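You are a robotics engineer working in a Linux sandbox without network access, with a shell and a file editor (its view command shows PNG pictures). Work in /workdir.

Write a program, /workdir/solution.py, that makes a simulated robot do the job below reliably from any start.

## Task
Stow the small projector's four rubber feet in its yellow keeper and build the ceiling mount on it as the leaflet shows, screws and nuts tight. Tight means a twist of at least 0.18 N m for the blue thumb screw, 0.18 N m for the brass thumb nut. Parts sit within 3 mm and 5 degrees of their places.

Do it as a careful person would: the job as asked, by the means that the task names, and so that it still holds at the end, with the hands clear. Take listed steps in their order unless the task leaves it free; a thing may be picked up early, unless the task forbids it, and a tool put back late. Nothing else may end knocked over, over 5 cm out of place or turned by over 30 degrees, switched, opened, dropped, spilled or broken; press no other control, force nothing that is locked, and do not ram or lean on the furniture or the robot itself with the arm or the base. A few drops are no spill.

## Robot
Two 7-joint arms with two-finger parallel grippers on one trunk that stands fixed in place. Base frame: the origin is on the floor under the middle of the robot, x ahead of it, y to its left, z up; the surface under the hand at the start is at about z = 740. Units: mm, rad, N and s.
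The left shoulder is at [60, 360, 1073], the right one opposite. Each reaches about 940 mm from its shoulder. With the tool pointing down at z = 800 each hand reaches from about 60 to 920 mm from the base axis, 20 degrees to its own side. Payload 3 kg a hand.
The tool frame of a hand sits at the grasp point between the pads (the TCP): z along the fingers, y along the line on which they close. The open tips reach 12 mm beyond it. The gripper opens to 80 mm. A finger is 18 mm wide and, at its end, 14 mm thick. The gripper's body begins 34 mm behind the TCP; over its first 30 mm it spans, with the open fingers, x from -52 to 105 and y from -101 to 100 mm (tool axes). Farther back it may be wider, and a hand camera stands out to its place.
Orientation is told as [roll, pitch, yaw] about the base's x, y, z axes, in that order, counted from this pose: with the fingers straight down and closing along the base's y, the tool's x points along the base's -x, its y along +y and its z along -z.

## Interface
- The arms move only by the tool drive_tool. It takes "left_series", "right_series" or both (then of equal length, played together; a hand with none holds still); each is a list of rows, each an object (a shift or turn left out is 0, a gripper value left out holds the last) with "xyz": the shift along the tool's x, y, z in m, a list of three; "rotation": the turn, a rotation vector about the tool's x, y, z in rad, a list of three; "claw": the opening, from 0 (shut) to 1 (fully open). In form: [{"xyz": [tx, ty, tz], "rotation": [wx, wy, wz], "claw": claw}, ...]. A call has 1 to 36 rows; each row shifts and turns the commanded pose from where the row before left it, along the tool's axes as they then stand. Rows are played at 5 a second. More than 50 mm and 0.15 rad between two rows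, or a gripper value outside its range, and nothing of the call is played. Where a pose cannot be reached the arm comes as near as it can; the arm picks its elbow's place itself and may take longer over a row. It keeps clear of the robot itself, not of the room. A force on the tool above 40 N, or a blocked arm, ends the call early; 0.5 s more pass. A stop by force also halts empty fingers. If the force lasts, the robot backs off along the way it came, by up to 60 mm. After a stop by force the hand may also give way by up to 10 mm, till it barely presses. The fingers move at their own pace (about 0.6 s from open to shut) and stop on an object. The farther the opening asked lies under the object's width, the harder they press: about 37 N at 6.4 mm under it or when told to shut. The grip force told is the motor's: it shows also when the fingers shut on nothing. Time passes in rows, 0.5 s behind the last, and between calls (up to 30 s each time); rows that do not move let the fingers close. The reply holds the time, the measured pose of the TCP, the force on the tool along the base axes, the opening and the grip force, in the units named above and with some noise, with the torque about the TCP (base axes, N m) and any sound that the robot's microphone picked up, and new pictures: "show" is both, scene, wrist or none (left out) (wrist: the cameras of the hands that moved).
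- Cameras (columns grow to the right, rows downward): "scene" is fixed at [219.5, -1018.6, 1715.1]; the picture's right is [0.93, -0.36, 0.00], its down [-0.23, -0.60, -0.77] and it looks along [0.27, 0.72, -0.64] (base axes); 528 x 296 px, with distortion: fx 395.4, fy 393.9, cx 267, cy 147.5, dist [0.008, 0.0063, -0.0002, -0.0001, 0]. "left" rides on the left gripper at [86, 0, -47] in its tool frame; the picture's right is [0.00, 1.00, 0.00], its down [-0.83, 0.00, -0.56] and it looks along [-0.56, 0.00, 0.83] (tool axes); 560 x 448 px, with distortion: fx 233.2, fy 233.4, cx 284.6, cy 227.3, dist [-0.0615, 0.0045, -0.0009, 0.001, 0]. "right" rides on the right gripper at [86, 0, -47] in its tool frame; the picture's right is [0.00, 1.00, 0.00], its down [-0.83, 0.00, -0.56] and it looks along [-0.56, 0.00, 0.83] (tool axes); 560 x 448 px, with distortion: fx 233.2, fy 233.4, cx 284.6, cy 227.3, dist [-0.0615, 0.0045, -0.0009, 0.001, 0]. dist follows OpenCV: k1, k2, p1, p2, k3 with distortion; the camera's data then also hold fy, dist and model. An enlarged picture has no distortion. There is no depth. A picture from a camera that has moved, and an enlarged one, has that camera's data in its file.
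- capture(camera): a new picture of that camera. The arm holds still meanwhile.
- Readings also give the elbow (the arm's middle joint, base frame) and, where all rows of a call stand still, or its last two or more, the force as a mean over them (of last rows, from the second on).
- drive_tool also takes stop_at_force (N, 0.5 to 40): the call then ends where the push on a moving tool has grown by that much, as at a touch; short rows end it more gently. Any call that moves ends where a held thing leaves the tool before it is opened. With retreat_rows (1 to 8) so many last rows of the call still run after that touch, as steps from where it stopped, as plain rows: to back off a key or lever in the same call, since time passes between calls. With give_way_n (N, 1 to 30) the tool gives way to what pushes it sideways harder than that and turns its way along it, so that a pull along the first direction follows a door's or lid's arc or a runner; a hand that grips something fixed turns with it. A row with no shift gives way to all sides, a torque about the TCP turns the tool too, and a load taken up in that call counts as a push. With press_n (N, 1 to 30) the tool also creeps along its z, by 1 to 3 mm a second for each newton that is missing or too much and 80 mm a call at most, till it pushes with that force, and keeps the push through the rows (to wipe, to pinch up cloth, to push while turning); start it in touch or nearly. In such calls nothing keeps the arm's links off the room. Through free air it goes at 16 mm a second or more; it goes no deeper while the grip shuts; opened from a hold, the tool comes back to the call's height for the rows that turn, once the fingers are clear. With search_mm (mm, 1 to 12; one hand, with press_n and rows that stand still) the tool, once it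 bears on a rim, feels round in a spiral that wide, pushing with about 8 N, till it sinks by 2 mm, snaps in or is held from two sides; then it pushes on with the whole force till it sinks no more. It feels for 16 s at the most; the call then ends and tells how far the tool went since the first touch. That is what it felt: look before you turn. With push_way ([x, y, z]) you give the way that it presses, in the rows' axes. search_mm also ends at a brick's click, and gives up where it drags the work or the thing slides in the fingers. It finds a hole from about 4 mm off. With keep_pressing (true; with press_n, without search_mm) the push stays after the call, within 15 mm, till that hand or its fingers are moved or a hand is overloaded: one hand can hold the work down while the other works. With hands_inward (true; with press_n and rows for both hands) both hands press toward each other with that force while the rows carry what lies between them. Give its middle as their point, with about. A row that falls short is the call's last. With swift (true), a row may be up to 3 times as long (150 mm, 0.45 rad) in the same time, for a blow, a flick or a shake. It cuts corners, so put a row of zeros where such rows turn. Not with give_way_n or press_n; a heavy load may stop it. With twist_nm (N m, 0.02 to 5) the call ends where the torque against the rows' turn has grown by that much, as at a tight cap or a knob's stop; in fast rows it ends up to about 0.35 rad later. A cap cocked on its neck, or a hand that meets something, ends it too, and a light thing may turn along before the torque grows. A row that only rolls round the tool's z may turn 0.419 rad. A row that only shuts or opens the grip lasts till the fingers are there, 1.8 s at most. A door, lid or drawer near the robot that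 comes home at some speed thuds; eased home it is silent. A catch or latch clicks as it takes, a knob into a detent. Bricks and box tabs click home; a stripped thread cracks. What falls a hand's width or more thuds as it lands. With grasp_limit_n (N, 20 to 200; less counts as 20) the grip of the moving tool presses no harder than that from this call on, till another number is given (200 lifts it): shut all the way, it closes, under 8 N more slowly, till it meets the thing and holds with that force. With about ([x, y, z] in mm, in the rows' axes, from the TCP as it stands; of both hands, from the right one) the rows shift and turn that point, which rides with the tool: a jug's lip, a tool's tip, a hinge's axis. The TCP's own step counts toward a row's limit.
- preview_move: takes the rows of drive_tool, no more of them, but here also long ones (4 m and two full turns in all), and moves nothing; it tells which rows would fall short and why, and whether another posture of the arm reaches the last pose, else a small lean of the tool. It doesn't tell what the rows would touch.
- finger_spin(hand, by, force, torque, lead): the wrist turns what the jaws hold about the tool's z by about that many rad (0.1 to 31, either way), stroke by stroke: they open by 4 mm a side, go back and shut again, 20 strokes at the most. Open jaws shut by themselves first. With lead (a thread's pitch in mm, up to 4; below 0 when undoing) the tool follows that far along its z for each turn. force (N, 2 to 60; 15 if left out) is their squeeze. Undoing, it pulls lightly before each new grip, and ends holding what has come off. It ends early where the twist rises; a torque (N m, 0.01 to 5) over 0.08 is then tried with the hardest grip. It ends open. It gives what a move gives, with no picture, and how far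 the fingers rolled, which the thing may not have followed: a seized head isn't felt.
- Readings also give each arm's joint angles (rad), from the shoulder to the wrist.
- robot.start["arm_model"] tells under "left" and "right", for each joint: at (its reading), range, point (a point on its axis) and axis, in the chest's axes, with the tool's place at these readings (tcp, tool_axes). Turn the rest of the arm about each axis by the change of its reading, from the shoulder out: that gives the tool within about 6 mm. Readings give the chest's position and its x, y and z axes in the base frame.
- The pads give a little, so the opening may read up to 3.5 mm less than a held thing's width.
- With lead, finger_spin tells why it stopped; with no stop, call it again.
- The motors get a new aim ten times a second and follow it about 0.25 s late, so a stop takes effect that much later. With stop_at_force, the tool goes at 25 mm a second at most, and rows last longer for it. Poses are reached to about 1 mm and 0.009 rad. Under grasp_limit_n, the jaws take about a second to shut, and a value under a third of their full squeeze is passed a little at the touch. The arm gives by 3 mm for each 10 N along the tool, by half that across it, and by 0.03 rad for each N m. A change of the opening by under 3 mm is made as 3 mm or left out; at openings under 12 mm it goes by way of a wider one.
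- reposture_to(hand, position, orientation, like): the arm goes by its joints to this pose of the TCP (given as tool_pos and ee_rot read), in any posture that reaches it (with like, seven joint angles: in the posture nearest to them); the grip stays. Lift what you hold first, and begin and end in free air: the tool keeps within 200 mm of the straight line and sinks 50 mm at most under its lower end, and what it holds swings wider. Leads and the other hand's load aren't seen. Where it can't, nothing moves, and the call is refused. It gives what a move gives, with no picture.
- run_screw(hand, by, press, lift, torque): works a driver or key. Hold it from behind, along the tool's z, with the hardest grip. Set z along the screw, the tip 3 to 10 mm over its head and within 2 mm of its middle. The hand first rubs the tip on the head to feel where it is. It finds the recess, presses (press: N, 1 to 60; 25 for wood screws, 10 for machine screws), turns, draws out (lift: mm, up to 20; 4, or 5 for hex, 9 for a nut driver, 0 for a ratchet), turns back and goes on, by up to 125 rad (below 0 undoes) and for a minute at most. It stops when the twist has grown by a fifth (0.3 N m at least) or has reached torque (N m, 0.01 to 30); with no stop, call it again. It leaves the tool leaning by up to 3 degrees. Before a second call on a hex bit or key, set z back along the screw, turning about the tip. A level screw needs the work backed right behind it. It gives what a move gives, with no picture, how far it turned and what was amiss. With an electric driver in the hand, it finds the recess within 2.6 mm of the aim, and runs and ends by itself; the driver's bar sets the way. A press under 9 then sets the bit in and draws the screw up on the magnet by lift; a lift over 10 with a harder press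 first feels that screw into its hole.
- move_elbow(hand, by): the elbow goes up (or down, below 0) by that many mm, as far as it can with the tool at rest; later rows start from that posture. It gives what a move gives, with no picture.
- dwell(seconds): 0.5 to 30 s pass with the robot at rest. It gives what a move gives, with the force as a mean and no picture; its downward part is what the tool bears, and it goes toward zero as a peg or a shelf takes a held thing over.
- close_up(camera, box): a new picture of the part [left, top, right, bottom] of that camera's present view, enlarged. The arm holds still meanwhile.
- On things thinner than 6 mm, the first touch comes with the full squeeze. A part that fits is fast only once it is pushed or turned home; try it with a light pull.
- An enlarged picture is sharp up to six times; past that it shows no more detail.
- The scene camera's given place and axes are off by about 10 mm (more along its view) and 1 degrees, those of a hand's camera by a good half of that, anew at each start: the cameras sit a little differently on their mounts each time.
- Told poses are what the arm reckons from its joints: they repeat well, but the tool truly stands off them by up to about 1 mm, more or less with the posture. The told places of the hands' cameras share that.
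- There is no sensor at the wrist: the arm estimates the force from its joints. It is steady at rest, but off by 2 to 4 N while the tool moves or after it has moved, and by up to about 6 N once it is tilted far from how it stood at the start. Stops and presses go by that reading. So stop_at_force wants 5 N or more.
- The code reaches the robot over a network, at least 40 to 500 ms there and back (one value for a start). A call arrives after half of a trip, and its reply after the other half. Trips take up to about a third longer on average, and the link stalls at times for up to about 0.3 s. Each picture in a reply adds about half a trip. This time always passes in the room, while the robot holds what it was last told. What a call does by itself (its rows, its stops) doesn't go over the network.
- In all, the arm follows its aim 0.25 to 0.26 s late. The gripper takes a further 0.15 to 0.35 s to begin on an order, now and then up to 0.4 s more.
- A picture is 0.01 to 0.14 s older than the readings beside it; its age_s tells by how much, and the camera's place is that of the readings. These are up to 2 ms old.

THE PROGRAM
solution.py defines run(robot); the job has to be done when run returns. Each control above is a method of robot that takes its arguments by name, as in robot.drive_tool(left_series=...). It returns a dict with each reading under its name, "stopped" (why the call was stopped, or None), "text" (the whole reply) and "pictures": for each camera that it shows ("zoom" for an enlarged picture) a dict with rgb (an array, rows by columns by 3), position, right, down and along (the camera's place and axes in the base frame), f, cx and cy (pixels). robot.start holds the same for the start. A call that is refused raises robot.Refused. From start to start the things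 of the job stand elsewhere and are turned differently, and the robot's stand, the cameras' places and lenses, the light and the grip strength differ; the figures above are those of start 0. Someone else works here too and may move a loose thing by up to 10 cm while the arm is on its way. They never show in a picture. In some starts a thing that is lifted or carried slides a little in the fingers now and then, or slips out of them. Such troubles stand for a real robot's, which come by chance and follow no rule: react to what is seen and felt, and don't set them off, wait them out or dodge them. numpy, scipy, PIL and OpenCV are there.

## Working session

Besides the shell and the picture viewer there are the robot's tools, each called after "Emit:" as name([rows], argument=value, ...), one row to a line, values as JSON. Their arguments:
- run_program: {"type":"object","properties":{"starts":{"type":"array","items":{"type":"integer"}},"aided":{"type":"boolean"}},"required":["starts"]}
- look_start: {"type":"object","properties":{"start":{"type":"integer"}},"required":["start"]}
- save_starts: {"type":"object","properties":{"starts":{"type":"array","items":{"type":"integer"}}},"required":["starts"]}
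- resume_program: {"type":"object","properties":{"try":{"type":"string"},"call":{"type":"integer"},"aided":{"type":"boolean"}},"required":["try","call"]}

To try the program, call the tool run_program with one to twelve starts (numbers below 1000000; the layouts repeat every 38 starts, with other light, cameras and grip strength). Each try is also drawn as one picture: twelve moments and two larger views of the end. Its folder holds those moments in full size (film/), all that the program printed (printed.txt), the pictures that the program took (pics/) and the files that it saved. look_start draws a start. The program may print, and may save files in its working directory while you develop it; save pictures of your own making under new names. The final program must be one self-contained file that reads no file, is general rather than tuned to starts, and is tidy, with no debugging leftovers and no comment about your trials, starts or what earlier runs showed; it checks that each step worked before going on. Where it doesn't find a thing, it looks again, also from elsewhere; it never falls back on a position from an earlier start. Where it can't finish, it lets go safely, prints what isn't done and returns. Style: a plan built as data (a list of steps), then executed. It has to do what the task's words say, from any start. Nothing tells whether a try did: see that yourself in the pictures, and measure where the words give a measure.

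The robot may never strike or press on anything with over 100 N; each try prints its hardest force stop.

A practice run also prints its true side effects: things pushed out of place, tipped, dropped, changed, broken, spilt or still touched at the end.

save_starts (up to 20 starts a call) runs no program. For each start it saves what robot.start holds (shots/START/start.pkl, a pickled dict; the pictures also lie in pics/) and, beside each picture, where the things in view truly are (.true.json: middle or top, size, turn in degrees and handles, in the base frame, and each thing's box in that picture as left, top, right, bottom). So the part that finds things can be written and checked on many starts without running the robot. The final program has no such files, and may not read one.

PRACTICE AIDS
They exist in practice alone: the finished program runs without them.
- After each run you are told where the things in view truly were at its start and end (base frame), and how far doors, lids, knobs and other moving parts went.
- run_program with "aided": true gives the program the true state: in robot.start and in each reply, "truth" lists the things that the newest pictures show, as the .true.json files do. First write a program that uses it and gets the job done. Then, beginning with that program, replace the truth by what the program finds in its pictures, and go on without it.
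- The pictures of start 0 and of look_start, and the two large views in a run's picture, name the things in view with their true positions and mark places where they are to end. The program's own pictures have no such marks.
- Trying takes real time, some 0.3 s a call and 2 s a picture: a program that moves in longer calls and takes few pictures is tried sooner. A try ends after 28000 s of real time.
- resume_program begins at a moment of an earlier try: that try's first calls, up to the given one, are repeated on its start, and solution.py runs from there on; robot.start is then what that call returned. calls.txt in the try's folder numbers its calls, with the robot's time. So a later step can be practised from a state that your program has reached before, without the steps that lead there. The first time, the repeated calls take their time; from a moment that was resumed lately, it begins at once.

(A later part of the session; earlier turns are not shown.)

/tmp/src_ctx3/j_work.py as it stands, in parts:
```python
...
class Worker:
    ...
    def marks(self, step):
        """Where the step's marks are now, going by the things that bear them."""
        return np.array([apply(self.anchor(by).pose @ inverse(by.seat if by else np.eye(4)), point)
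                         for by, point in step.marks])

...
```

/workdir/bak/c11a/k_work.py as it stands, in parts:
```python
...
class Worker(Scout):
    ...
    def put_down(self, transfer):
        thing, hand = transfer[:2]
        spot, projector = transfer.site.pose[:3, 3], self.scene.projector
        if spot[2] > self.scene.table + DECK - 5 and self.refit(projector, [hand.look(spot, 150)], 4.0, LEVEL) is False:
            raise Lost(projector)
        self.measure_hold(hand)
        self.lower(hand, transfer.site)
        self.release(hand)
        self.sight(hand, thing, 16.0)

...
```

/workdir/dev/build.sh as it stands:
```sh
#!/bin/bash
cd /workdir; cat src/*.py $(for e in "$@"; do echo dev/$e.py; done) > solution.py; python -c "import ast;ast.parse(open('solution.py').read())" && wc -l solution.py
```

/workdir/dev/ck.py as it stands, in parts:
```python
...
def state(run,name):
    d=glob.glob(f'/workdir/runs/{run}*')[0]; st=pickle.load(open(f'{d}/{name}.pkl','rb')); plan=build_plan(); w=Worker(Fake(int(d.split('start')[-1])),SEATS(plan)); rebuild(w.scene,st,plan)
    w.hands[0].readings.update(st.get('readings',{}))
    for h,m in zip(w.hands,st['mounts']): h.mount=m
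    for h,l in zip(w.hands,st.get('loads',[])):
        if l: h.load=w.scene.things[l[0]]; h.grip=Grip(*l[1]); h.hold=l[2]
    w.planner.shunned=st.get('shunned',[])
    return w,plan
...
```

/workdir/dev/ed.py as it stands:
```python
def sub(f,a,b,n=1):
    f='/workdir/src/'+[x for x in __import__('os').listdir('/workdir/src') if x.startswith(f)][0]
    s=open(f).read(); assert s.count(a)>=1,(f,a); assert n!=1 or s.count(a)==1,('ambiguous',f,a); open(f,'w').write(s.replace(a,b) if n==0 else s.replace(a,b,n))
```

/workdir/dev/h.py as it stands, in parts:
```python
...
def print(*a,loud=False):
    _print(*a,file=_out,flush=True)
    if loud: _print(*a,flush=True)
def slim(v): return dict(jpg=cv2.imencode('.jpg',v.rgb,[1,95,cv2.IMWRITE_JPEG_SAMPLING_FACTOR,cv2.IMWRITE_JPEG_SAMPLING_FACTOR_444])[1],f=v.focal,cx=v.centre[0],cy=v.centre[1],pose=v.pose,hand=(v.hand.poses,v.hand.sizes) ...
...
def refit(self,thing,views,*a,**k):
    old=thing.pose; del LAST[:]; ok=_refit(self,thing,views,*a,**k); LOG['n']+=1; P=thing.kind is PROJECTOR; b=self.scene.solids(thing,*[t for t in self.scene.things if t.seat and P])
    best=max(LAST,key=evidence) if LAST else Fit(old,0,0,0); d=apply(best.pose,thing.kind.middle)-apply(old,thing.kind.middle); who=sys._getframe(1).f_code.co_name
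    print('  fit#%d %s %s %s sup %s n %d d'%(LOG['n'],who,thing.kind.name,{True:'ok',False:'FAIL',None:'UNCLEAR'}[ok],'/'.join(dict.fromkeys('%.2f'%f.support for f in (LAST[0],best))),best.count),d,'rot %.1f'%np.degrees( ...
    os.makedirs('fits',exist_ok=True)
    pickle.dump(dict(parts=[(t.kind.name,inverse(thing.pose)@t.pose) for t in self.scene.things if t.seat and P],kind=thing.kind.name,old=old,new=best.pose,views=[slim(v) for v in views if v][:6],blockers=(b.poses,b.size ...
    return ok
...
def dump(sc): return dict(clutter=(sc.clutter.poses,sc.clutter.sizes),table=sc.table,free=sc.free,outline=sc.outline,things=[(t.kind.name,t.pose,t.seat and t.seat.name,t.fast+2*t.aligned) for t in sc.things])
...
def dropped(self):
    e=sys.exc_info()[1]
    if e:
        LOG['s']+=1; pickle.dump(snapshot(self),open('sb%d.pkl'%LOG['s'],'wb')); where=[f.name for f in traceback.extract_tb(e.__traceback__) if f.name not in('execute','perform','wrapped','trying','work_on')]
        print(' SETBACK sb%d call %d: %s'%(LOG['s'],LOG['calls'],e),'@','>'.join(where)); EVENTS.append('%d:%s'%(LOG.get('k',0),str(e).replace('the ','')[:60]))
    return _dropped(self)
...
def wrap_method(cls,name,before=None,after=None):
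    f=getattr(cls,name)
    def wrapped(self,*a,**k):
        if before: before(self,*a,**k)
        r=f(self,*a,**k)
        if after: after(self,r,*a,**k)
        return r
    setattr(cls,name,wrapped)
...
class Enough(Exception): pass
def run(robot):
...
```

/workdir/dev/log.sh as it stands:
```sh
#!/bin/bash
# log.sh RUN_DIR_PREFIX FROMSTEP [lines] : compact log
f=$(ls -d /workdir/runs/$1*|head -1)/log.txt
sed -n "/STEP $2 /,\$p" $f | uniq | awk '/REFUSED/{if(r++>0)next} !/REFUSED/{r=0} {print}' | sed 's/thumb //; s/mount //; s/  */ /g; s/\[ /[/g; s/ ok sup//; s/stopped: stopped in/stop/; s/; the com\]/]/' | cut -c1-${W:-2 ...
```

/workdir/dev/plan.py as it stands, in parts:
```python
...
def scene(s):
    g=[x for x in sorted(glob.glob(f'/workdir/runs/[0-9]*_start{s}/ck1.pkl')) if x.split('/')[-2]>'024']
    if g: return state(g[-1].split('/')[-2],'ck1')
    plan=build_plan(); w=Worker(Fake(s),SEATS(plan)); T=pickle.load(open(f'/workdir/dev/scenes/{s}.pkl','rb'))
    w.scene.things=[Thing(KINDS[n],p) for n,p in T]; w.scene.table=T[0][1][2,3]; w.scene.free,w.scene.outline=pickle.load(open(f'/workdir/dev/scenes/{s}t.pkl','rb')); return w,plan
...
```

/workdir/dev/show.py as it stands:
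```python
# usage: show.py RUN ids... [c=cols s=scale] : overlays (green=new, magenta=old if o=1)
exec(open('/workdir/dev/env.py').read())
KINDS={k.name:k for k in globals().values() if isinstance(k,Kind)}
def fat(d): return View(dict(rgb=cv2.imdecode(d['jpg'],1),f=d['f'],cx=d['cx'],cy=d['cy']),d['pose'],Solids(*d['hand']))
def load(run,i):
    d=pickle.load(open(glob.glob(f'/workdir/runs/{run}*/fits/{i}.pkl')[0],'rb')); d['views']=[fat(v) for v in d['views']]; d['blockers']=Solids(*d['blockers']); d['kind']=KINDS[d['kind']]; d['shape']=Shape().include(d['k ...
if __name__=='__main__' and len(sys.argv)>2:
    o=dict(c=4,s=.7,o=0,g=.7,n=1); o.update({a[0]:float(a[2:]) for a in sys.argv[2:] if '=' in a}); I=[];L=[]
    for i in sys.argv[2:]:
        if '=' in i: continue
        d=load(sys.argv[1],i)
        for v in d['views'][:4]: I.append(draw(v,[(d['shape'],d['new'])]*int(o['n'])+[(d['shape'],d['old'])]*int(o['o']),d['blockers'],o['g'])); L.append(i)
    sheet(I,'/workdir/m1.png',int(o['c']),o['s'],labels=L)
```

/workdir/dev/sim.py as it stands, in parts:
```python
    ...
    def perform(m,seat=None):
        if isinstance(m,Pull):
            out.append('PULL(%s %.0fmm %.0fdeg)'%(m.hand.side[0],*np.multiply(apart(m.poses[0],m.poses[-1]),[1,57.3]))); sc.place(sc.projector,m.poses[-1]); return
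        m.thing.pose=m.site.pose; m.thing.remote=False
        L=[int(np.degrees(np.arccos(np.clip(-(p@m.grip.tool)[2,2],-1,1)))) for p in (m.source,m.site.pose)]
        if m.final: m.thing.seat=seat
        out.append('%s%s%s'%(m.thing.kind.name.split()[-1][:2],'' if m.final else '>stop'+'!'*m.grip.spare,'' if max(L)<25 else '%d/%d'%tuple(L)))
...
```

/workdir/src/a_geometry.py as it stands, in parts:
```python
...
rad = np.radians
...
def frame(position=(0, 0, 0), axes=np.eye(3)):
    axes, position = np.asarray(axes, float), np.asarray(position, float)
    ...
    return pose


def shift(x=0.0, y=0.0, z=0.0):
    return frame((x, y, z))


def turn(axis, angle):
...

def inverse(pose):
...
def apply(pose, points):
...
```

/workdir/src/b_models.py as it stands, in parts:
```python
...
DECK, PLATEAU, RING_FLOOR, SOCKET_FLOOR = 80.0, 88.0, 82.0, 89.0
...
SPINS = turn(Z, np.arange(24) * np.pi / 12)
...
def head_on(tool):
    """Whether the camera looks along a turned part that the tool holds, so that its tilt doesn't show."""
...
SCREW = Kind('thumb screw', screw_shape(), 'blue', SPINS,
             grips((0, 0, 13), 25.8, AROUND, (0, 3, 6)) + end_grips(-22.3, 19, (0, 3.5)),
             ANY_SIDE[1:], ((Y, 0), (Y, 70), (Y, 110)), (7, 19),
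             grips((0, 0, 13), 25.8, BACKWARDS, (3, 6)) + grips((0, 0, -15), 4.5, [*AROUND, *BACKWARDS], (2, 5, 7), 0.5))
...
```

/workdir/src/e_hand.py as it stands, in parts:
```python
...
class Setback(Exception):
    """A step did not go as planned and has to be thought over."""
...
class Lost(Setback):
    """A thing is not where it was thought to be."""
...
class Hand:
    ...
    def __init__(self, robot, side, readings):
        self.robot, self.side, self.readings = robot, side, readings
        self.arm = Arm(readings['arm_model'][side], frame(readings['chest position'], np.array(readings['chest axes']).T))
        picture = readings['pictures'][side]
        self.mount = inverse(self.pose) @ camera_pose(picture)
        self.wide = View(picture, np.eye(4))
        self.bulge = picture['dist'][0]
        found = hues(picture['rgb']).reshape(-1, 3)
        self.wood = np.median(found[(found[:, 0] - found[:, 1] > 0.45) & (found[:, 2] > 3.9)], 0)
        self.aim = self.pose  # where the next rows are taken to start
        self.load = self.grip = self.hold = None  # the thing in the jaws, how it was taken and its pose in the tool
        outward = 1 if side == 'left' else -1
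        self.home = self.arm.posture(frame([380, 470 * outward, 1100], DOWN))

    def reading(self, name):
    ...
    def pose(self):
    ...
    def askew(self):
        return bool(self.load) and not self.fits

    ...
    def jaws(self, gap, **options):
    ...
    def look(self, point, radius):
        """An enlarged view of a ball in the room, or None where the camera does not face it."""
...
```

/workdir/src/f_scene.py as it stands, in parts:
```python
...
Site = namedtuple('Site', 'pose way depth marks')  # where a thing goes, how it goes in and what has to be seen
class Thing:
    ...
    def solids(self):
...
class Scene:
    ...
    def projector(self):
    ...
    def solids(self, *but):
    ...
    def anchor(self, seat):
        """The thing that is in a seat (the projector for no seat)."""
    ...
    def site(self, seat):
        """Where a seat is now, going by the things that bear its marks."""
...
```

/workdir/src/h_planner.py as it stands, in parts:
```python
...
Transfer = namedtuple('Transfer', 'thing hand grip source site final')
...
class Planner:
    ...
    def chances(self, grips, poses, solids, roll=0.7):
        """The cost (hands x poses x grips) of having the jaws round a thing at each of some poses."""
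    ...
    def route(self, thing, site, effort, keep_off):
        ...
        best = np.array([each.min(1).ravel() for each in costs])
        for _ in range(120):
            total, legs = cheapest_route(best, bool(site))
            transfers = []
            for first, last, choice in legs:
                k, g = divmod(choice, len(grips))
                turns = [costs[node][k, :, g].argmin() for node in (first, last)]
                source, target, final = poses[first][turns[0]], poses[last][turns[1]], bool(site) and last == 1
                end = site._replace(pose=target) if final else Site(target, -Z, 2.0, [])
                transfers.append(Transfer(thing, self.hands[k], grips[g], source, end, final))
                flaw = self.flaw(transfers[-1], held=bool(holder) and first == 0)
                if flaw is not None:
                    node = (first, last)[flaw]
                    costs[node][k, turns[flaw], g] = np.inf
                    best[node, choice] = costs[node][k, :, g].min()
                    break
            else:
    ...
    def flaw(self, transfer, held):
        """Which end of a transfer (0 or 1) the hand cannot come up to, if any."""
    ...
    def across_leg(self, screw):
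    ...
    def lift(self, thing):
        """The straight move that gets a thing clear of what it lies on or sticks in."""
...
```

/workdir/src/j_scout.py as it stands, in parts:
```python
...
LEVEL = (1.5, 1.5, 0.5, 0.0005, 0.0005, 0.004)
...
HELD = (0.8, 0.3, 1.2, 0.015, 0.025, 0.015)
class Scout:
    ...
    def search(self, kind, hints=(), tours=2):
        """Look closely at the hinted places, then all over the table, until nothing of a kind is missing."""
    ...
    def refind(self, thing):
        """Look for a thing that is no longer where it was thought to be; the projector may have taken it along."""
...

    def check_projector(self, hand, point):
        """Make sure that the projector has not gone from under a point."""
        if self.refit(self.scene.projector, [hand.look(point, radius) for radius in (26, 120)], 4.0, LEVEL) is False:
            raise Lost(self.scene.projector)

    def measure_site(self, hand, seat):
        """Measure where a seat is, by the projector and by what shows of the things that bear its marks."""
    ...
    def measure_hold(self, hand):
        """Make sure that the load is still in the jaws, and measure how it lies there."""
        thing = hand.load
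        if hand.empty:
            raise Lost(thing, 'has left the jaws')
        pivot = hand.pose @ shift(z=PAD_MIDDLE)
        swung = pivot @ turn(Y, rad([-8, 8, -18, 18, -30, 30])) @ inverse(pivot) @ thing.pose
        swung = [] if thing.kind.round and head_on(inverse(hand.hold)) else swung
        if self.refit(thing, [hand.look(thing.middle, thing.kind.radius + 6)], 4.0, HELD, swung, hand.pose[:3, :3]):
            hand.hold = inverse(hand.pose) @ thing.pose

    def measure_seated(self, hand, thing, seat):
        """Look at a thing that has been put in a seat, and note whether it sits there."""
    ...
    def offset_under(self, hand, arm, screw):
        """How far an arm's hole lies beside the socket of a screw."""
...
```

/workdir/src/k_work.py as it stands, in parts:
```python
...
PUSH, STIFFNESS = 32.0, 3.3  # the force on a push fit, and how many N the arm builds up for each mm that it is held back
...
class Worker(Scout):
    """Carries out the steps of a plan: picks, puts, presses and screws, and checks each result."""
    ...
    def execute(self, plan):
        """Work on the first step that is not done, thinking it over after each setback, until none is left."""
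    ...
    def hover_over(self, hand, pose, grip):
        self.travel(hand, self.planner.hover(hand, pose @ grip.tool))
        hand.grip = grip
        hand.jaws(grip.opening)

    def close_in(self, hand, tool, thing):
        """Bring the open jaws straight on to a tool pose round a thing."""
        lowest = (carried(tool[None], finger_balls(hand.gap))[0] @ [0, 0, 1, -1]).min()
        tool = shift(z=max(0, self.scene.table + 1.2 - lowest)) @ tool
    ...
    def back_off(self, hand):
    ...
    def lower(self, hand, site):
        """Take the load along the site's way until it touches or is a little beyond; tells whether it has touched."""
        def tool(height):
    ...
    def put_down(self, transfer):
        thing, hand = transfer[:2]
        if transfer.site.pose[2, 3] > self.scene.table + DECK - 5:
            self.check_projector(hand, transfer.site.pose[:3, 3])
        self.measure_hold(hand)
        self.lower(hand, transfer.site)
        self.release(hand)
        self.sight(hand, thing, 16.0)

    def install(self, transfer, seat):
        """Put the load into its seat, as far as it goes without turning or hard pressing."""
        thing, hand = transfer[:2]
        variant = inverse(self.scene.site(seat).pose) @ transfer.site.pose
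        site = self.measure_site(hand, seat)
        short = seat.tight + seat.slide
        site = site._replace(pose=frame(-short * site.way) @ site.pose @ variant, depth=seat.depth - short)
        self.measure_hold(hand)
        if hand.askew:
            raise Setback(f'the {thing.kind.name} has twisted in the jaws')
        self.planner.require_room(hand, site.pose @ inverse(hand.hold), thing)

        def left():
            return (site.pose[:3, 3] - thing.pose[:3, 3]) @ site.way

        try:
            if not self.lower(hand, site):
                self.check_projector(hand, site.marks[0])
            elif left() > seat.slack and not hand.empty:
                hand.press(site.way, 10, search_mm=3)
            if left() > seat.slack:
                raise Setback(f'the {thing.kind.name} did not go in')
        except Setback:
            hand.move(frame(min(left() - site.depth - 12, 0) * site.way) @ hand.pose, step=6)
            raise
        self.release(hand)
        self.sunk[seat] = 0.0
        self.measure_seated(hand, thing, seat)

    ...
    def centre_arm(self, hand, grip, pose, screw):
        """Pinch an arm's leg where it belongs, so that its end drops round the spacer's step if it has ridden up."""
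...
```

```bash
cd /workdir && python - <<'E'
import subprocess,cv2,numpy as np
I=[]
for a in (['041_start25','144','147','148'],['041_start33','134','137','138']):
    subprocess.run(['python','dev/show.py']+a+['c=6','s=.5']); I.append(cv2.imread('m1.png'))
subprocess.run('python dev/show.py 041_start23 229 234 c=6 s=.5'.split()); a=cv2.imread('m1.png'); I.append(np.pad(a,((0,0),(0,I[0].shape[1]-a.shape[1]),(0,0))))
cv2.imwrite('m1.png',np.vstack(I))
E
```

```text
(no output)
```

View /workdir/m1.png

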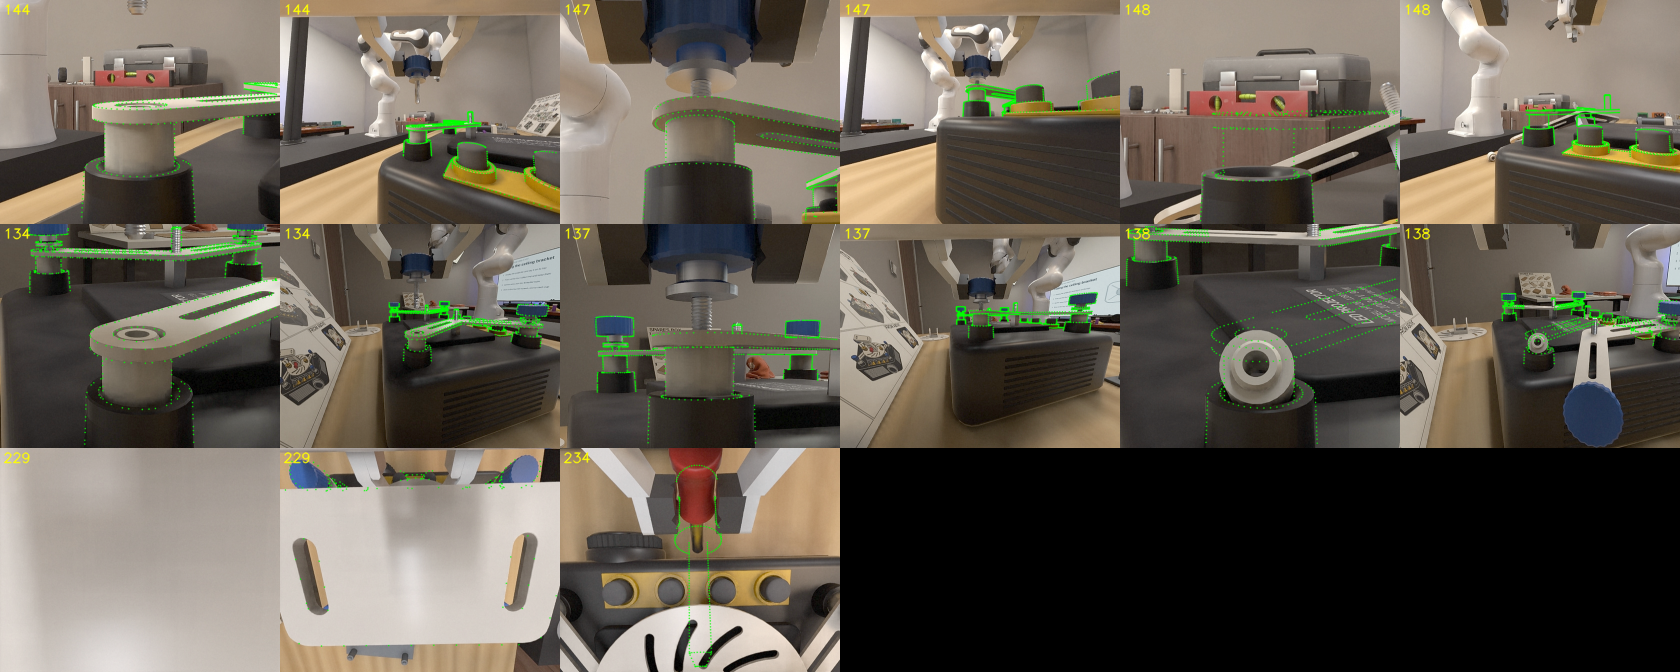

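```bash
cd /workdir && cat > dev/scr.py <<'E'
# table of all screw insertions in some runs
import re,glob,sys
for f in sorted(sum((glob.glob(f'/workdir/runs/{r}*/log.txt') for r in sys.argv[1:]),[])):
    L=open(f).read().split('\n'); out=[]
    for i,l in enumerate(L):
        if l.startswith(' transfer thumb screw') and 'final' in l:
            lean=re.search(r'lean \[\d+, (\d+)',l)[1]; low=res=None
            for m in L[i+1:i+22]:
                if m.startswith(' transfer') or m.startswith('=='): break
                if 'lowered' in m: low=('T' if 'NO' not in m else '')+','.join('%.1f'%float(x) for x in re.search(r'\[(.*?)\]',m)[1].split())
                if 'measure_seated thumb screw' in m and not res: res='#'+m.split('#')[1].split()[0]+' BAD'
                if m.startswith('   sits') and res and 'BAD' in res: res='%s'%' '.join(m.split()[3::2]); 
                if 'SETBACK' in m: res=(res or '')+' SB'; break
            if low: out.append(f'{lean}:{low}>{res}')
    print(f.split('/')[-2][:3],f.split('start')[1].split('/')[0],' | '.join(out))
E
python dev/scr.py 035 038 039 040 041
```

```text
035 2 60:0.2,-0.1,-2.4>3.17 0.30 1.8 | 45:0.5,-0.2,-1.9>3.61 0.35 0.4 | 75:0.2,-0.2,-2.6>2.98 0.29 0.3 | 44:0.0,0.0,-2.3>3.70 0.48 1.1
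035 3 75:0.2,0.3,-1.1>3.13 0.19 0.1 | 74:0.2,0.9,-2.0>3.12 0.49 0.2 | 45:-0.0,-0.8,-1.5>3.28 0.33 0.4 | 44:0.3,0.7,-2.3>3.56 0.41 0.6
035 6 45:0.6,-0.1,-1.8>3.70 0.30 0.4 | 59:0.4,-0.1,-2.6>3.29 0.37 0.3 | 89:-0.0,-0.6,-2.2>3.31 0.34 1.3 | 44:0.1,-0.7,-1.5>3.38 0.36 0.1
035 7 
038 10 45:0.1,-0.8,-2.6>3.39 0.23 0.5 | 45:-0.3,0.2,-1.8>3.22 0.47 0.4 | 89:-0.6,-0.1,-2.4>2.91 0.19 1.1 | 89:-0.3,-0.0,-1.5>3.19 0.26 1.6
038 14 44:-0.2,-0.0,-2.2>3.58 0.38 0.1 | 90:0.2,0.6,-2.2>3.21 0.44 0.9 | 89:0.2,0.1,-1.6>3.41 0.17 1.3
038 17 60:0.2,0.5,-1.8>3.42 0.38 1.5 | 89:-0.1,0.6,-2.4>3.09 0.34 1.4 | 59:-0.7,0.2,-2.0>3.35 0.29 0.7 | 44:0.1,0.2,-2.0>3.44 0.25 0.0
038 8 75:0.6,-0.1,-2.0>2.99 0.28 0.1 | 60:-0.5,-0.4,-2.3>3.31 0.59 0.2 | 90:-0.0,-0.1,-1.5>3.09 0.40 1.3 | 45:-0.0,-0.2,-2.3>3.60 0.52 0.6
039 18 74:-0.5,0.1,-1.8>3.08 0.17 0.4 | 60:-0.6,-0.4,-2.3>3.30 0.32 1.2 | 90:0.2,-0.4,-1.7>3.16 0.37 1.0 | 45:-0.3,0.1,-1.8>3.55 0.69 0.4
039 19 90:0.1,-0.6,-2.2>3.25 0.45 0.9 | 45:-0.1,-0.1,-1.6>3.59 0.55 0.2 | 89:-0.6,0.3,-1.5>3.02 0.48 1.2 | 44:-0.6,0.1,-2.4>3.47 0.50 0.5
039 20 59:0.1,-0.7,-2.1>3.10 0.74 0.4 | 89:0.5,-0.2,-2.1>3.57 0.15 1.3 | 60:0.4,0.3,-2.5>4.67 0.71 3.8 | 75:-0.3,0.1,-1.3> SB | 75:-0.0,-0.3,-1.7> SB | 75:0.2,0.8,-1.8>3.12 0.19 0.4
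039 22 60:0.1,-0.2,-1.2>3.24 0.46 0.8 | 60:-1.1,0.2,-1.9>3.02 0.06 0.6 | 45:0.3,0.6,-1.9>3.37 0.25 0.3 | 89:0.2,0.6,-2.6>#147 BAD SB | 14:0.1,0.2,-1.8>3.36 0.26 1.4
040 13 45:T0.1,0.1,8.0>2.93 0.77 0.9 | 45:1.0,-0.1,-1.9>3.21 0.31 0.3 | 75:-0.0,-0.2,-2.4>3.17 0.09 0.3 | 45:-0.3,-0.1,-2.0>3.54 0.13 0.3
040 31 59:-0.2,0.4,-1.4>3.17 0.27 0.4 | 44:-0.9,-0.6,-2.3>3.64 0.38 0.5 | 90:-0.1,-0.7,-1.9>3.23 0.16 1.3 | 30:0.8,0.4,-2.3>3.47 0.80 0.6
040 32 44:0.1,-0.3,-2.7>3.48 0.30 0.4 | 59:0.1,0.4,-2.0>3.47 0.17 1.8 | 44:-0.7,0.0,-1.8>3.36 0.46 0.4 | 44:0.1,-0.4,-1.8>3.74 0.63 0.6
040 5 60:-0.7,0.4,-2.1>3.33 0.73 0.7 | 45:-0.4,-0.5,-2.5>3.26 0.11 0.6 | 59:-0.6,-0.5,-2.5>3.26 0.89 0.4 | 74:-0.1,0.2,-1.9>3.38 0.37 0.2
041 23 60:0.1,0.5,-1.8>3.34 0.73 1.4 | 60:0.0,-0.0,-1.4>4.45 0.75 13.5 | 45:-0.1,-0.5,-1.6>3.47 0.38 0.2 | 44:-0.4,0.4,-1.4>3.74 0.56 0.4
041 25 60:0.2,0.2,-2.5>3.31 0.39 0.4 | 60:0.0,-0.4,-3.2>2.81 0.44 0.6 | 60:0.1,0.3,-3.0>#150 BAD SB | 45:-0.2,0.2,-2.2>3.21 0.75 0.6
041 26 45:0.5,-0.3,-2.6>3.32 0.69 0.7 | 45:0.0,-0.1,-1.9>3.44 0.52 0.5 | 60:-0.5,0.2,-1.8>3.02 0.27 0.3 | 59:-0.3,0.2,-1.6>2.96 0.24 0.7
041 27 
041 28 44:0.3,0.3,-2.0>3.59 0.62 0.2 | 45:-0.3,-0.9,-1.7>3.50 0.51 0.4 | 89:-0.5,-0.8,-1.8>3.20 0.43 1.4 | 59:-0.1,0.1,-1.9>3.15 1.10 0.9
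041 29 75:-0.3,-0.2,-2.2>2.99 0.21 0.1 | 74:-0.5,-0.1,-2.2>2.97 0.52 0.0 | 60:-0.2,-0.0,-3.1>3.22 0.37 0.5 | 74:0.8,-0.2,-1.4>3.02 0.05 0.1
041 30 60:-0.4,0.2,-2.2>2.90 0.35 0.7 | 59:0.2,-0.3,-1.9>3.21 1.17 0.1 | 90:-0.2,0.5,-2.0>3.40 0.38 1.1 | 59:0.1,-0.2,-2.2>3.31 0.70 0.8
041 33 59:-0.6,-0.4,-1.9>3.22 0.90 0.5 | 59:-0.4,0.2,-2.0>3.18 0.31 0.9 | 45:-0.0,-0.4,-1.8>3.45 0.49 0.5 | 44:-0.8,0.2,-1.5>#140 BAD SB
```

```bash
cd /workdir && W=150 bash dev/log.sh 041_start23 18 14 | tail -9; W=150 bash dev/log.sh 039_start20 19 14 | tail -7;  cat > dev/sheets.py <<'E'
# sheets.py "RUN ids" "RUN ids" ... [c= s= n=]: several show.py sheets stacked
import subprocess,cv2,numpy as np,sys
I=[]; opt=[a for a in sys.argv[1:] if '=' in a and ' ' not in a]
for a in sys.argv[1:]:
    if a not in opt: subprocess.run(['python','/workdir/dev/show.py']+a.split()+opt); I.append(cv2.imread('/workdir/m1.png'))
W=max(i.shape[1] for i in I); cv2.imwrite('/workdir/m1.png',np.vstack([np.pad(i,((0,0),(0,W-i.shape[1]),(0,0))) for i in I]))
E
```

```text
 fit#103 measure_hold screw 0.65 n 247 d [-0.27 0.31 -1.4 ] rot 0.7
 fit#104 measure_projector projector 0.59/0.60 n 560 d [-0.38 -1.2 -0.9 ] rot 0.2
 fit#105 measure_site spacer 0.98 n 34 d [0.29 0.09 0. ] rot 0.0
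 fit#106 measure_hold screw 0.77 n 252 d [-0.38 0.55 0.16] rot 0.2
 lowered NO TOUCH [0.04 -0.01 -1.37] [0.9 2.5 1.2]
 fit#107 check_projector projector 0.60 n 454 d [-0.86 0.76 0.32] rot 0.1
 fit#108 measure_projector projector 0.50 n 551 d [0.44 0.27 -0.15] rot 0.3
 fit#109 measure_site spacer 0.60/0.91 n 73 d [0.04 0.07 0.18] rot 0.0
 fit#110 measure_seated screw 0.32/0.71 n 200 d [-0.58 -0.49 1.25] rot 13.5
 fit#130 measure_site spacer 0.95 n 35 d [-0.09 0.01 -0. ] rot 0.0
 fit#131 measure_hold screw 0.75 n 234 d [0.41 -0.37 0.21] rot 0.1
 lowered NO TOUCH [0.43 0.27 -2.54] [2.4 0.6 1.9]
 fit#132 measure_projector projector 0.72 n 361 d [-0.02 -0.32 -0.41] rot 0.3
 fit#133 measure_projector projector 0.49 n 502 d [-0.19 0.38 0.39] rot 0.0
 fit#134 measure_site spacer UNCLEAR sup 0.32/0.44 n 56 d [0.69 0.66 -0.1 ] rot 0.0
 fit#135 measure_seated screw 0.34/0.71 n 151 d [0.39 -0.59 1.47] rot 3.8
```

```bash
cd /workdir && python dev/sheets.py "039_start22 144 146 147" "041_start23 107 109 110" "039_start20 132 134 135" c=4 s=.62 n=0
```

```text
(no output)
```

View /workdir/m1.png

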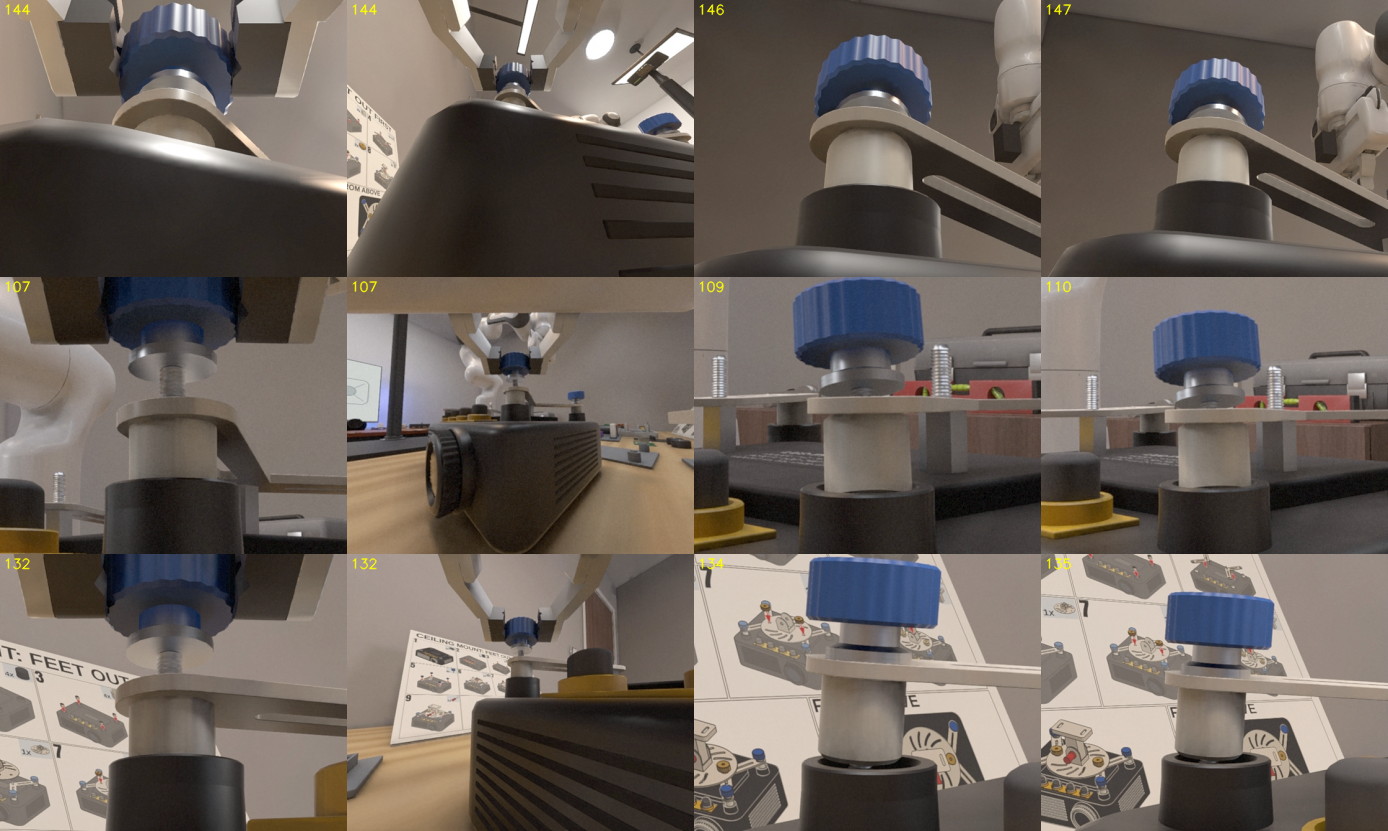

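```bash
cd /workdir && python dev/scr.py 025 027 029 030 031 032 033 034 | cut -c1-260; ls dev
```

```text
025 0 59:T-0.1,-0.4,0.9>3.08 0.52 0.3 | 75:-0.6,-0.1,0.1>2.63 0.29 1.4 | 90:0.1,0.2,0.1>3.27 0.25 0.9 | 44:T-0.3,0.5,0.3>3.44 0.42 0.6
025 11 59:-0.0,-0.1,0.2>3.00 0.28 0.8 | 45:-0.2,0.2,-0.1>3.37 0.36 0.8 | 75:-0.4,0.7,0.9>1.21 1.54 1.7 | 75:T0.1,-0.5,0.2>3.10 0.06 0.4
025 21 45:T0.4,0.1,-0.1>3.51 0.42 0.6 | 59:T-0.6,0.0,0.3>3.23 0.49 0.7 | 60:T-0.7,0.2,1.1>3.18 0.96 0.3 | 74:T0.7,-0.2,1.3>2.89 0.40 0.9
025 4 75:T0.3,-0.4,1.0>3.64 0.33 0.5 | 59:T-0.6,-0.5,0.2>3.18 0.53 0.8 | 74:-0.2,0.0,0.2>3.08 0.39 1.2 | 44:T-0.5,0.1,0.3>3.48 0.37 0.2
027 4 
029 4 
030 4 
031 1 60:-0.3,0.4,0.8>2.87 0.45 0.7 | 74:0.0,0.3,-0.5>3.18 0.42 0.2 | 75:T-0.3,0.4,0.5>3.04 0.12 0.9 | 45:T0.2,-0.1,1.9>3.45 0.12 0.5
031 24 60:T0.1,0.2,0.3>3.29 0.20 0.4 | 59:0.6,0.1,-0.8>2.89 0.14 0.6 | 44:0.3,-1.3,-0.2>3.64 0.22 0.2 | 89:T-0.4,-0.2,-0.2>2.87 0.49 0.9
031 31 90:-0.0,0.2,-0.3>3.24 0.22 1.0 | 75:T-0.3,0.1,0.3>2.96 0.06 0.2 | 60:T0.5,-0.4,0.9>3.74 0.74 0.3
031 9 60:T-0.3,0.2,-0.1>3.06 0.30 1.3 | 59:T0.1,-0.7,19.1> SB | 44:T-0.0,0.0,21.2> SB | 44:T-0.9,-0.7,2.1>#117 BAD SB | 59:T0.2,0.4,0.2>3.72 0.82 0.8 | 0:T-0.1,0.2,1.1>3.78 0.75 0.3
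032 24 
033 24 
034 1 
D0.pkl
M0.pkl
ba0.py
build.sh
c1.py
c2.py
c3.py
cal.pkl
ck.py
col1.py
col2.py
collect1.py
collect2.py
d1.py
dall.sh
drop.py
ed.py
env.py
exp1.py
exp2.py
from.sh
from.txt
h.py
lib0.py
log.sh
m1.py
m2.py
m3.py
m4.py
m5.py
m6.py
m7.py
m8.py
meas.py
mont.py
mos.py
o1.txt
o2.txt
ortho.py
ov.py
plan.py
scenes
scr.py
sheets.py
show.py
sim.py
stuck12.pkl
stuck13.pkl
stuck135.pkl
stuck15.pkl
stuck16.pkl
stuck32.pkl
stuck5.pkl
sv.py
t.py
t1.py
t2.py
tune.py
upto.py
x1.py
x2.py
x3.py
x4.py
x5.py
```

```bash
cd /workdir && grep -h "measure_hold" runs/03[5-9]*/log.txt runs/04*/log.txt | awk '{print ($0~/FAIL/)?"FAIL":($0~/UNCLEAR/)?"UNCLEAR":"ok"}' | sort | uniq -c; grep "measure_hold.*\(FAIL\|UNCLEAR\)" runs/03[5-9]*/log.txt runs/04*/log.txt | cut -c6-150 | head -20; grep -h "lowered" -B3 runs/03[5-9]*/log.txt runs/04*/log.txt | grep -A1 "measure_hold locking" | grep lowered | cut -c1-80 | head -30; cat dev/x5.py | head -20
```

```text
      2 FAIL
    940 ok
041_start23/log.txt:  fit#234 measure_hold locking pin FAIL sup 0.18/0.27 n 306 d [-0.46 -2.36 11.24] rot 30.0
041_start23/log.txt:  fit#238 measure_hold locking pin FAIL sup 0.16/0.22 n 299 d [-0.42 -2.03 -6.59] rot 17.7
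   lowered touch [-0.12 -0.48 -0.05] [-2.4  0.5  0.9]
   lowered touch [ 0.19 -0.23  0.36] [ 0.6  1.2 -0.3]
   lowered touch [ 0.36 -0.04  0.19] [-3.   1.9 -2.6]
   lowered touch [ 0.31 -0.14  0.6 ] [ 1.8 -1.6 -3. ]
   lowered touch [-0.26 -0.21  0.  ] [0.  0.5 1.6]
   lowered NO TOUCH [ 0.03 -0.12  0.07] [-4.8  0.7 -0.7]
   lowered NO TOUCH [ 0.55  0.05 -0.27] [-1.6 -4.2 -1.8]
   lowered NO TOUCH [-0.17 -0.39 -0.28] [-8.3  0.7 -0.2]
   lowered NO TOUCH [-0.11  0.1  -0.23] [ 0.5  7.6 -2. ]
   lowered touch [-0.03 -0.44 -0.29] [-0.8  2.7 -1.9]
   lowered touch [-0.38 -0.71 -0.49] [-0.1  1.4  1.2]
   lowered touch [-0.44  0.13  0.1 ] [-0.2  0.   0. ]
   lowered NO TOUCH [-0.29 -0.05 -0.03] [ 0.6 -5.3 -2.3]
   lowered NO TOUCH [ 0.37  0.05 -0.37] [-0.9 -1.6  1. ]
   lowered touch [  0.3  -48.2    1.05] [-0.3 -0.5  2.7]
   lowered touch [-0.64  0.39  3.66] [-1.2  0.1  1. ]
   lowered touch [ 0.21 -0.08 -0.02] [-2.5  0.9  1. ]
   lowered touch [ -0.54 -42.38   0.2 ] [-0.3 -0.2 -1.7]
   lowered touch [-0.49  0.26  0.47] [-0.2  0.2 -0.4]
   lowered NO TOUCH [0.28 0.24 0.52] [-6.6  1.6  2.9]
   lowered touch [-0.19  0.5  -0.4 ] [-1.8  1.9  0.3]
   lowered touch [ 0.33 -0.63 -0.15] [-1.3  0.   0.2]
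   lowered touch [-0.51 -0.96  0.37] [-0.5  4.3 -1.2]
def HOOK(w,k,plan):
    if LOG.get('x'): return
    LOG['x']=1; thing=w.scene.anchor(plan[32].seat); G=[g for g in NUT.grips if g.square]; poses=frame(w.scene.site(thing.seat).pose[:3,3])@SPINS
    def P(*a): print('X',*a,loud=True)
    SN=[]
    h=w.hands[1]; c=w.planner.chances(G,poses,w.scene.solids(thing)); c=np.max([np.roll(c,k,1) for k in range(-3,4)],0)[1]; v,g=np.unravel_index(c.argmin(),c.shape)
    grip=G[0]; w.hover_over(h,poses[v],grip); w.measure_seated(h,thing,thing.seat)
    T0=frame(thing.pose[:3,3],poses[v][:3,:3])@grip.tool; w.close_in(h,T0,thing)
    tq=lambda:-h.reading('ft_torque')@h.pose[:3,2]
    def snap(tag,*d):
        h.move(T0,rest=1); SN.append((tag,d,slim(h.look(thing.middle,15)),thing.pose)); pickle.dump(SN,open('snaps.pkl','wb'))
    def stroke(a,n=1,T=T0,ph=0,reads=0,**o):
        h.move(T@turn(Z,ph),step=3); h.jaws(0); gf=h.reading('grip_force'); gap=h.gap
        h.play([{'rotation':[0,0,a/n]}]*n,**o); r=[tq()]
        for i in range(reads): h.play([{'rotation':[0,0,.003]}]); r.append(tq())
        h.aim=h.pose; h.jaws(grip.opening); return float(gf),gap,r
    snap('start'); P([t['name'] for t in h.readings.get('truth',[])])
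    def test(name,count=5,**k):
        for i in range(count): snap(name,*stroke(.23,ph=-.3+.11*i,**k))
    test('base',6)
```

```bash
cd /workdir && cat > dev/t.py <<'E'
exec(open('/workdir/dev/ed.py').read())
sub('k', """            if not self.lower(hand, site):
                self.check_projector(hand, site.marks[0])
            elif left() > seat.slack and not hand.empty:
""", """            if self.lower(hand, site) and left() > seat.slack and not hand.empty:
""")
sub('k', """ @ hand.pose, step=6)
            raise
""", """ @ hand.pose, step=6)
            self.measure_hold(hand)
            raise
""")
sub('k', """        if transfer.site.pose[2, 3] > self.scene.table + DECK - 5:
            self.check_projector(hand, transfer.site.pose[:3, 3])
""", """        spot, projector = transfer.site.pose[:3, 3], self.scene.projector
        if spot[2] > self.scene.table + DECK - 5 and self.refit(projector, [hand.look(spot, 150)], 4.0, LEVEL) is False:
            raise Lost(projector)
""")
sub('j', """    def check_projector(self, hand, point):
        \"\"\"Make sure that the projector has not gone from under a point.\"\"\"
        if self.refit(self.scene.projector, [hand.look(point, radius) for radius in (26, 120)], 4.0, LEVEL) is False:
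            raise Lost(self.scene.projector)

""", "")
sub('j', """        swung = pivot @ turn(Y, rad([-8, 8, -18, 18, -30, 30])) @ inverse(pivot) @ thing.pose
        swung = [] if thing.kind.round and head_on(inverse(hand.hold)) else swung
        if self.refit(thing, [hand.look(thing.middle, thing.kind.radius + 6)], 4.0, HELD, swung, hand.pose[:3, :3]):
            hand.hold = inverse(hand.pose) @ thing.pose
""", """        near = [] if thing.kind.round and head_on(inverse(hand.hold)) else [-8, 8, -18, 18, -30, 30]
        for swings, margin in ((near, 6), (range(-90, 91, 12), thing.kind.radius)):
            swung = pivot @ turn(Y, rad(swings)) @ inverse(pivot) @ thing.pose
            seen = self.refit(thing, [hand.look(thing.middle, thing.kind.radius + margin)], 4.0, HELD, swung, hand.pose[:3, :3])
            if seen is not False:
                break
        hand.unsure = seen is False
        if seen:
            hand.hold = inverse(hand.pose) @ thing.pose
""")
sub('e', "        return bool(self.load) and not self.fits", "        return bool(self.load) and (self.unsure or not self.fits)")
sub('e', """        outward = 1 if side""", """        self.unsure = False  # whether that pose is in doubt
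        outward = 1 if side""")
sub('h', "Site(target, -Z, 2.0, [])", "Site(target, -Z, 35.0 if holder and holder.askew else 2.0, [])")
sub('k', """        hand.jaws(grip.opening)
        self.measure_seated(hand, thing, thing.seat)
""", """        hand.jaws(grip.opening)
        self.measure_seated(hand, thing, thing.seat)
        if not thing.fast:
            raise Setback(f'the {thing.kind.name} does not go home')
""")
E
python dev/t.py; python - <<'E'
s=open('/workdir/dev/h.py').read()
s=s.replace("TW=[]\nSUB","""def a_steer(h,r,poses,step=40,rest=0,**k):
    if step==1.5: print('   pushed',h.side,'dz %.2f'%((h.pose-poses[0])[2,3]-PUSH/STIFFNESS),'xy',(h.pose-poses[0])[:2,3],'z %.1f'%h.pose[2,3],h.reading('ft_force'),h.joints)
wrap_method(Hand,'steer',None,a_steer)
TW=[]\nSUB""")
open('/workdir/dev/h.py','w').write(s)
E
cat > dev/x6.py <<'E'
# screw insertion experiment
_bp=build_plan
def build_plan():
    p=_bp(); return p[:13]+[p[15],p[17],p[18],p[21]]
def HOOK(w,k,plan):
    if k<len(plan)-1: return
    sc=w.scene; seats=[plan[-3].seat,plan[-2].seat]; arm=sc.anchor(seats[0].clamps); R=[]; os.makedirs('x',exist_ok=True); rnd=np.random.default_rng(int(sc.projector.pose[0,3]*100))
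    rel=Worker.release; SN={}
    def release(self,hand):
        t=hand.load
        if t is None: return rel(self,hand)
        p=t.seat_goal; SN['a']=slim(hand.look(p,26)); hand.load=None; hand.jaws(max(hand.grip.opening,hand.gap+6)); SN['b']=slim(hand.look(p,26)); self.back_off(hand); SN['c']=slim(hand.look(p,26))
    Worker.release=release
    T0=w.hands[0].readings['t']; n=0; bad=0
    while w.hands[0].readings['t']<T0+1500 and bad<4:
        n+=1; seat=seats[(n//2)%2]; t=sc.anchor(seat); V=('B',0.) if n%2 else ('C',2.6); SN.clear()
        if t is None: break
        seat.slide=V[1]; seat.slack=2.0; site=sc.site(seat); t.seat_goal=site.pose[:3,3]
        G=[g for g in SCREW.grips if 40<abs(np.degrees(np.arctan2(g.tool[0,2],-g.tool[2,2])))<80 and g.width<30 and g.cost<2.9]
        poses=frame(site.pose[:3,3])@SPINS; c=w.planner.chances(G,shift(z=4)@poses,sc.solids(t)); c=c+rnd.uniform(0,1.0,c.shape); m=None
        for i in np.argsort(c,axis=None)[:40]:
            h,v,g=np.unravel_index(i,c.shape); m=Transfer(t,w.hands[h],G[g],shift(z=3.2)@poses[v],site._replace(pose=poses[v]),True)
            if np.isfinite(c[h,v,g]) and w.planner.flaw(m,False) is None: break
        res='ok'
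        try:
            t.seat=None; w.perform(m,seat)
        except Setback as e:
            res=str(e); bad+=1
        sp=sc.anchor(seat.marks[0][0]); off=t.middle-apply(sc.site(seat).pose,t.kind.middle); tilt=np.degrees(np.arccos(t.pose[2,2])); o=-1
        if res=='ok':
            with suppress(Setback): o=w.offset_under(m.hand,arm,t)
        R.append(dict(n=n,V=V[0],res=res,tilt=tilt,out=off[2],arm=o,**SN)); pickle.dump(R[-1],open('x/%d.pkl'%n,'wb'))
        print('X',n,V[0],lean(m.site.pose@m.grip.tool),res,'tilt %.1f out %.1f arm %.1f'%(tilt,off[2],o))
        try:
            if res!='ok':
                Worker.release=rel; lost=w.dropped(); w.refind(lost or t) if not w.held else 0; w.tries.clear(); globals().update(HOOK=None); w.execute(plan[:-1]); Worker.release=release
            elif o>1.8:
                for s in seats: w.centre_arm(*w.planner.across_leg(sc.anchor(s)),sc.anchor(s))
        except Setback as e:
            print('X stop',e)
            if res!='ok': break
    print('X',' '.join(r['V']+('!' if r['res']!='ok' else '')+('t' if r['tilt']>4 else '')+('o' if r['out']>4.2 else '')+('a' if r['arm']>1.8 else '') for r in R),loud=True)
    raise Enough()
E
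bash dev/build.sh h x6; sed -n 1,30p dev/sim.py | cut -c1-260
```

```text
2747 solution.py
# offline: run the executor with perfect skills; prints the moves chosen per layout
exec(open('/workdir/dev/plan.py').read())
def keep(w):
    sc=w.scene; pickle.dump(dict(table=sc.table,free=sc.free,outline=sc.outline,things=[(t.kind.name,t.pose,t.seat and t.seat.name,t.fast+2*t.aligned) for t in sc.things]),open('/workdir/dev/stuck%d.pkl'%w.n,'wb'))
def simulate(w,plan,verbose=False):
    out=[]; sc=w.scene
    def perform(m,seat=None):
        if isinstance(m,Pull):
            out.append('PULL(%s %.0fmm %.0fdeg)'%(m.hand.side[0],*np.multiply(apart(m.poses[0],m.poses[-1]),[1,57.3]))); sc.place(sc.projector,m.poses[-1]); return
        m.thing.pose=m.site.pose; m.thing.remote=False
        L=[int(np.degrees(np.arccos(np.clip(-(p@m.grip.tool)[2,2],-1,1)))) for p in (m.source,m.site.pose)]
        if m.final: m.thing.seat=seat
        out.append('%s%s%s'%(m.thing.kind.name.split()[-1][:2],'' if m.final else '>stop'+'!'*m.grip.spare,'' if max(L)<25 else '%d/%d'%tuple(L)))
    def fasten(step,access,means):
        t=sc.anchor(step.seat)
        try: access(t); t.aligned=True; t.fast=step.action!='align'
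        except Blocked: perform(w.way_out([t],access))
    w.perform,w.work_on,w.search=perform,fasten,lambda *a:None; w.finished|={s for s in plan if s.action in("find_things","inspect")}
    t=time.time()
    for step in plan:
        for i in range(10):
            if w.is_done(step): break
            w.tries[step]+=1
            try:
                if getattr(w,step.action)(step): w.finished.add(step)
            except Setback as e: keep(w); return out+['FAIL %s %s: %s'%(step.action,step.seat and step.seat.name,e)],time.time()-t
        else: return out+['LOOP %s'%(step.seat and step.seat.name)],time.time()-t
    return out,time.time()-t
if __name__=='__main__' and len(sys.argv)>1:
  for s in map(int,sys.argv[1:]):
```

```bash
cd /workdir && cat > dev/t.py <<'E'
exec(open('/workdir/dev/ck.py').read())
w,plan=state('041_start28','ck19'); sc=w.scene; rnd=np.random.default_rng(0)
for seat in (plan[17].seat,plan[18].seat):
    t=sc.anchor(seat); site=sc.site(seat)
    G=[g for g in SCREW.grips if 40<abs(np.degrees(np.arctan2(g.tool[0,2],-g.tool[2,2])))<80 and g.width<30 and g.cost<2.9]
    poses=frame(site.pose[:3,3])@SPINS; c=w.planner.chances(G,shift(z=4)@poses,sc.solids(t)); c=c+rnd.uniform(0,1.0,c.shape); m=None
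    for i in np.argsort(c,axis=None)[:40]:
        h,v,g=np.unravel_index(i,c.shape); m=Transfer(t,w.hands[h],G[g],shift(z=3.2)@poses[v],site._replace(pose=poses[v]),True)
        if np.isfinite(c[h,v,g]) and w.planner.flaw(m,False) is None: break
    print(len(G),c[h,v,g],h,(m.site.pose@m.grip.tool)[:3,:3],w.planner.lift(t))
print((shift()@turn(Y,rad([]))@shift()).shape,(shift()@turn(Y,rad(range(-90,91,12)))).shape)
E
python dev/t.py
```

```text
9 0.670509111648288 1 [[-0.18 -0.97  0.18]
 [-0.68  0.26  0.68]
 [-0.71  0.   -0.71]] [ 0.  0. 30.]
9 0.8265685216179843 1 [[ 0.35 -0.87 -0.35]
 [-0.61 -0.5   0.61]
 [-0.71  0.   -0.71]] [ 0.  0. 30.]
(0, 4, 4) (16, 4, 4)
```

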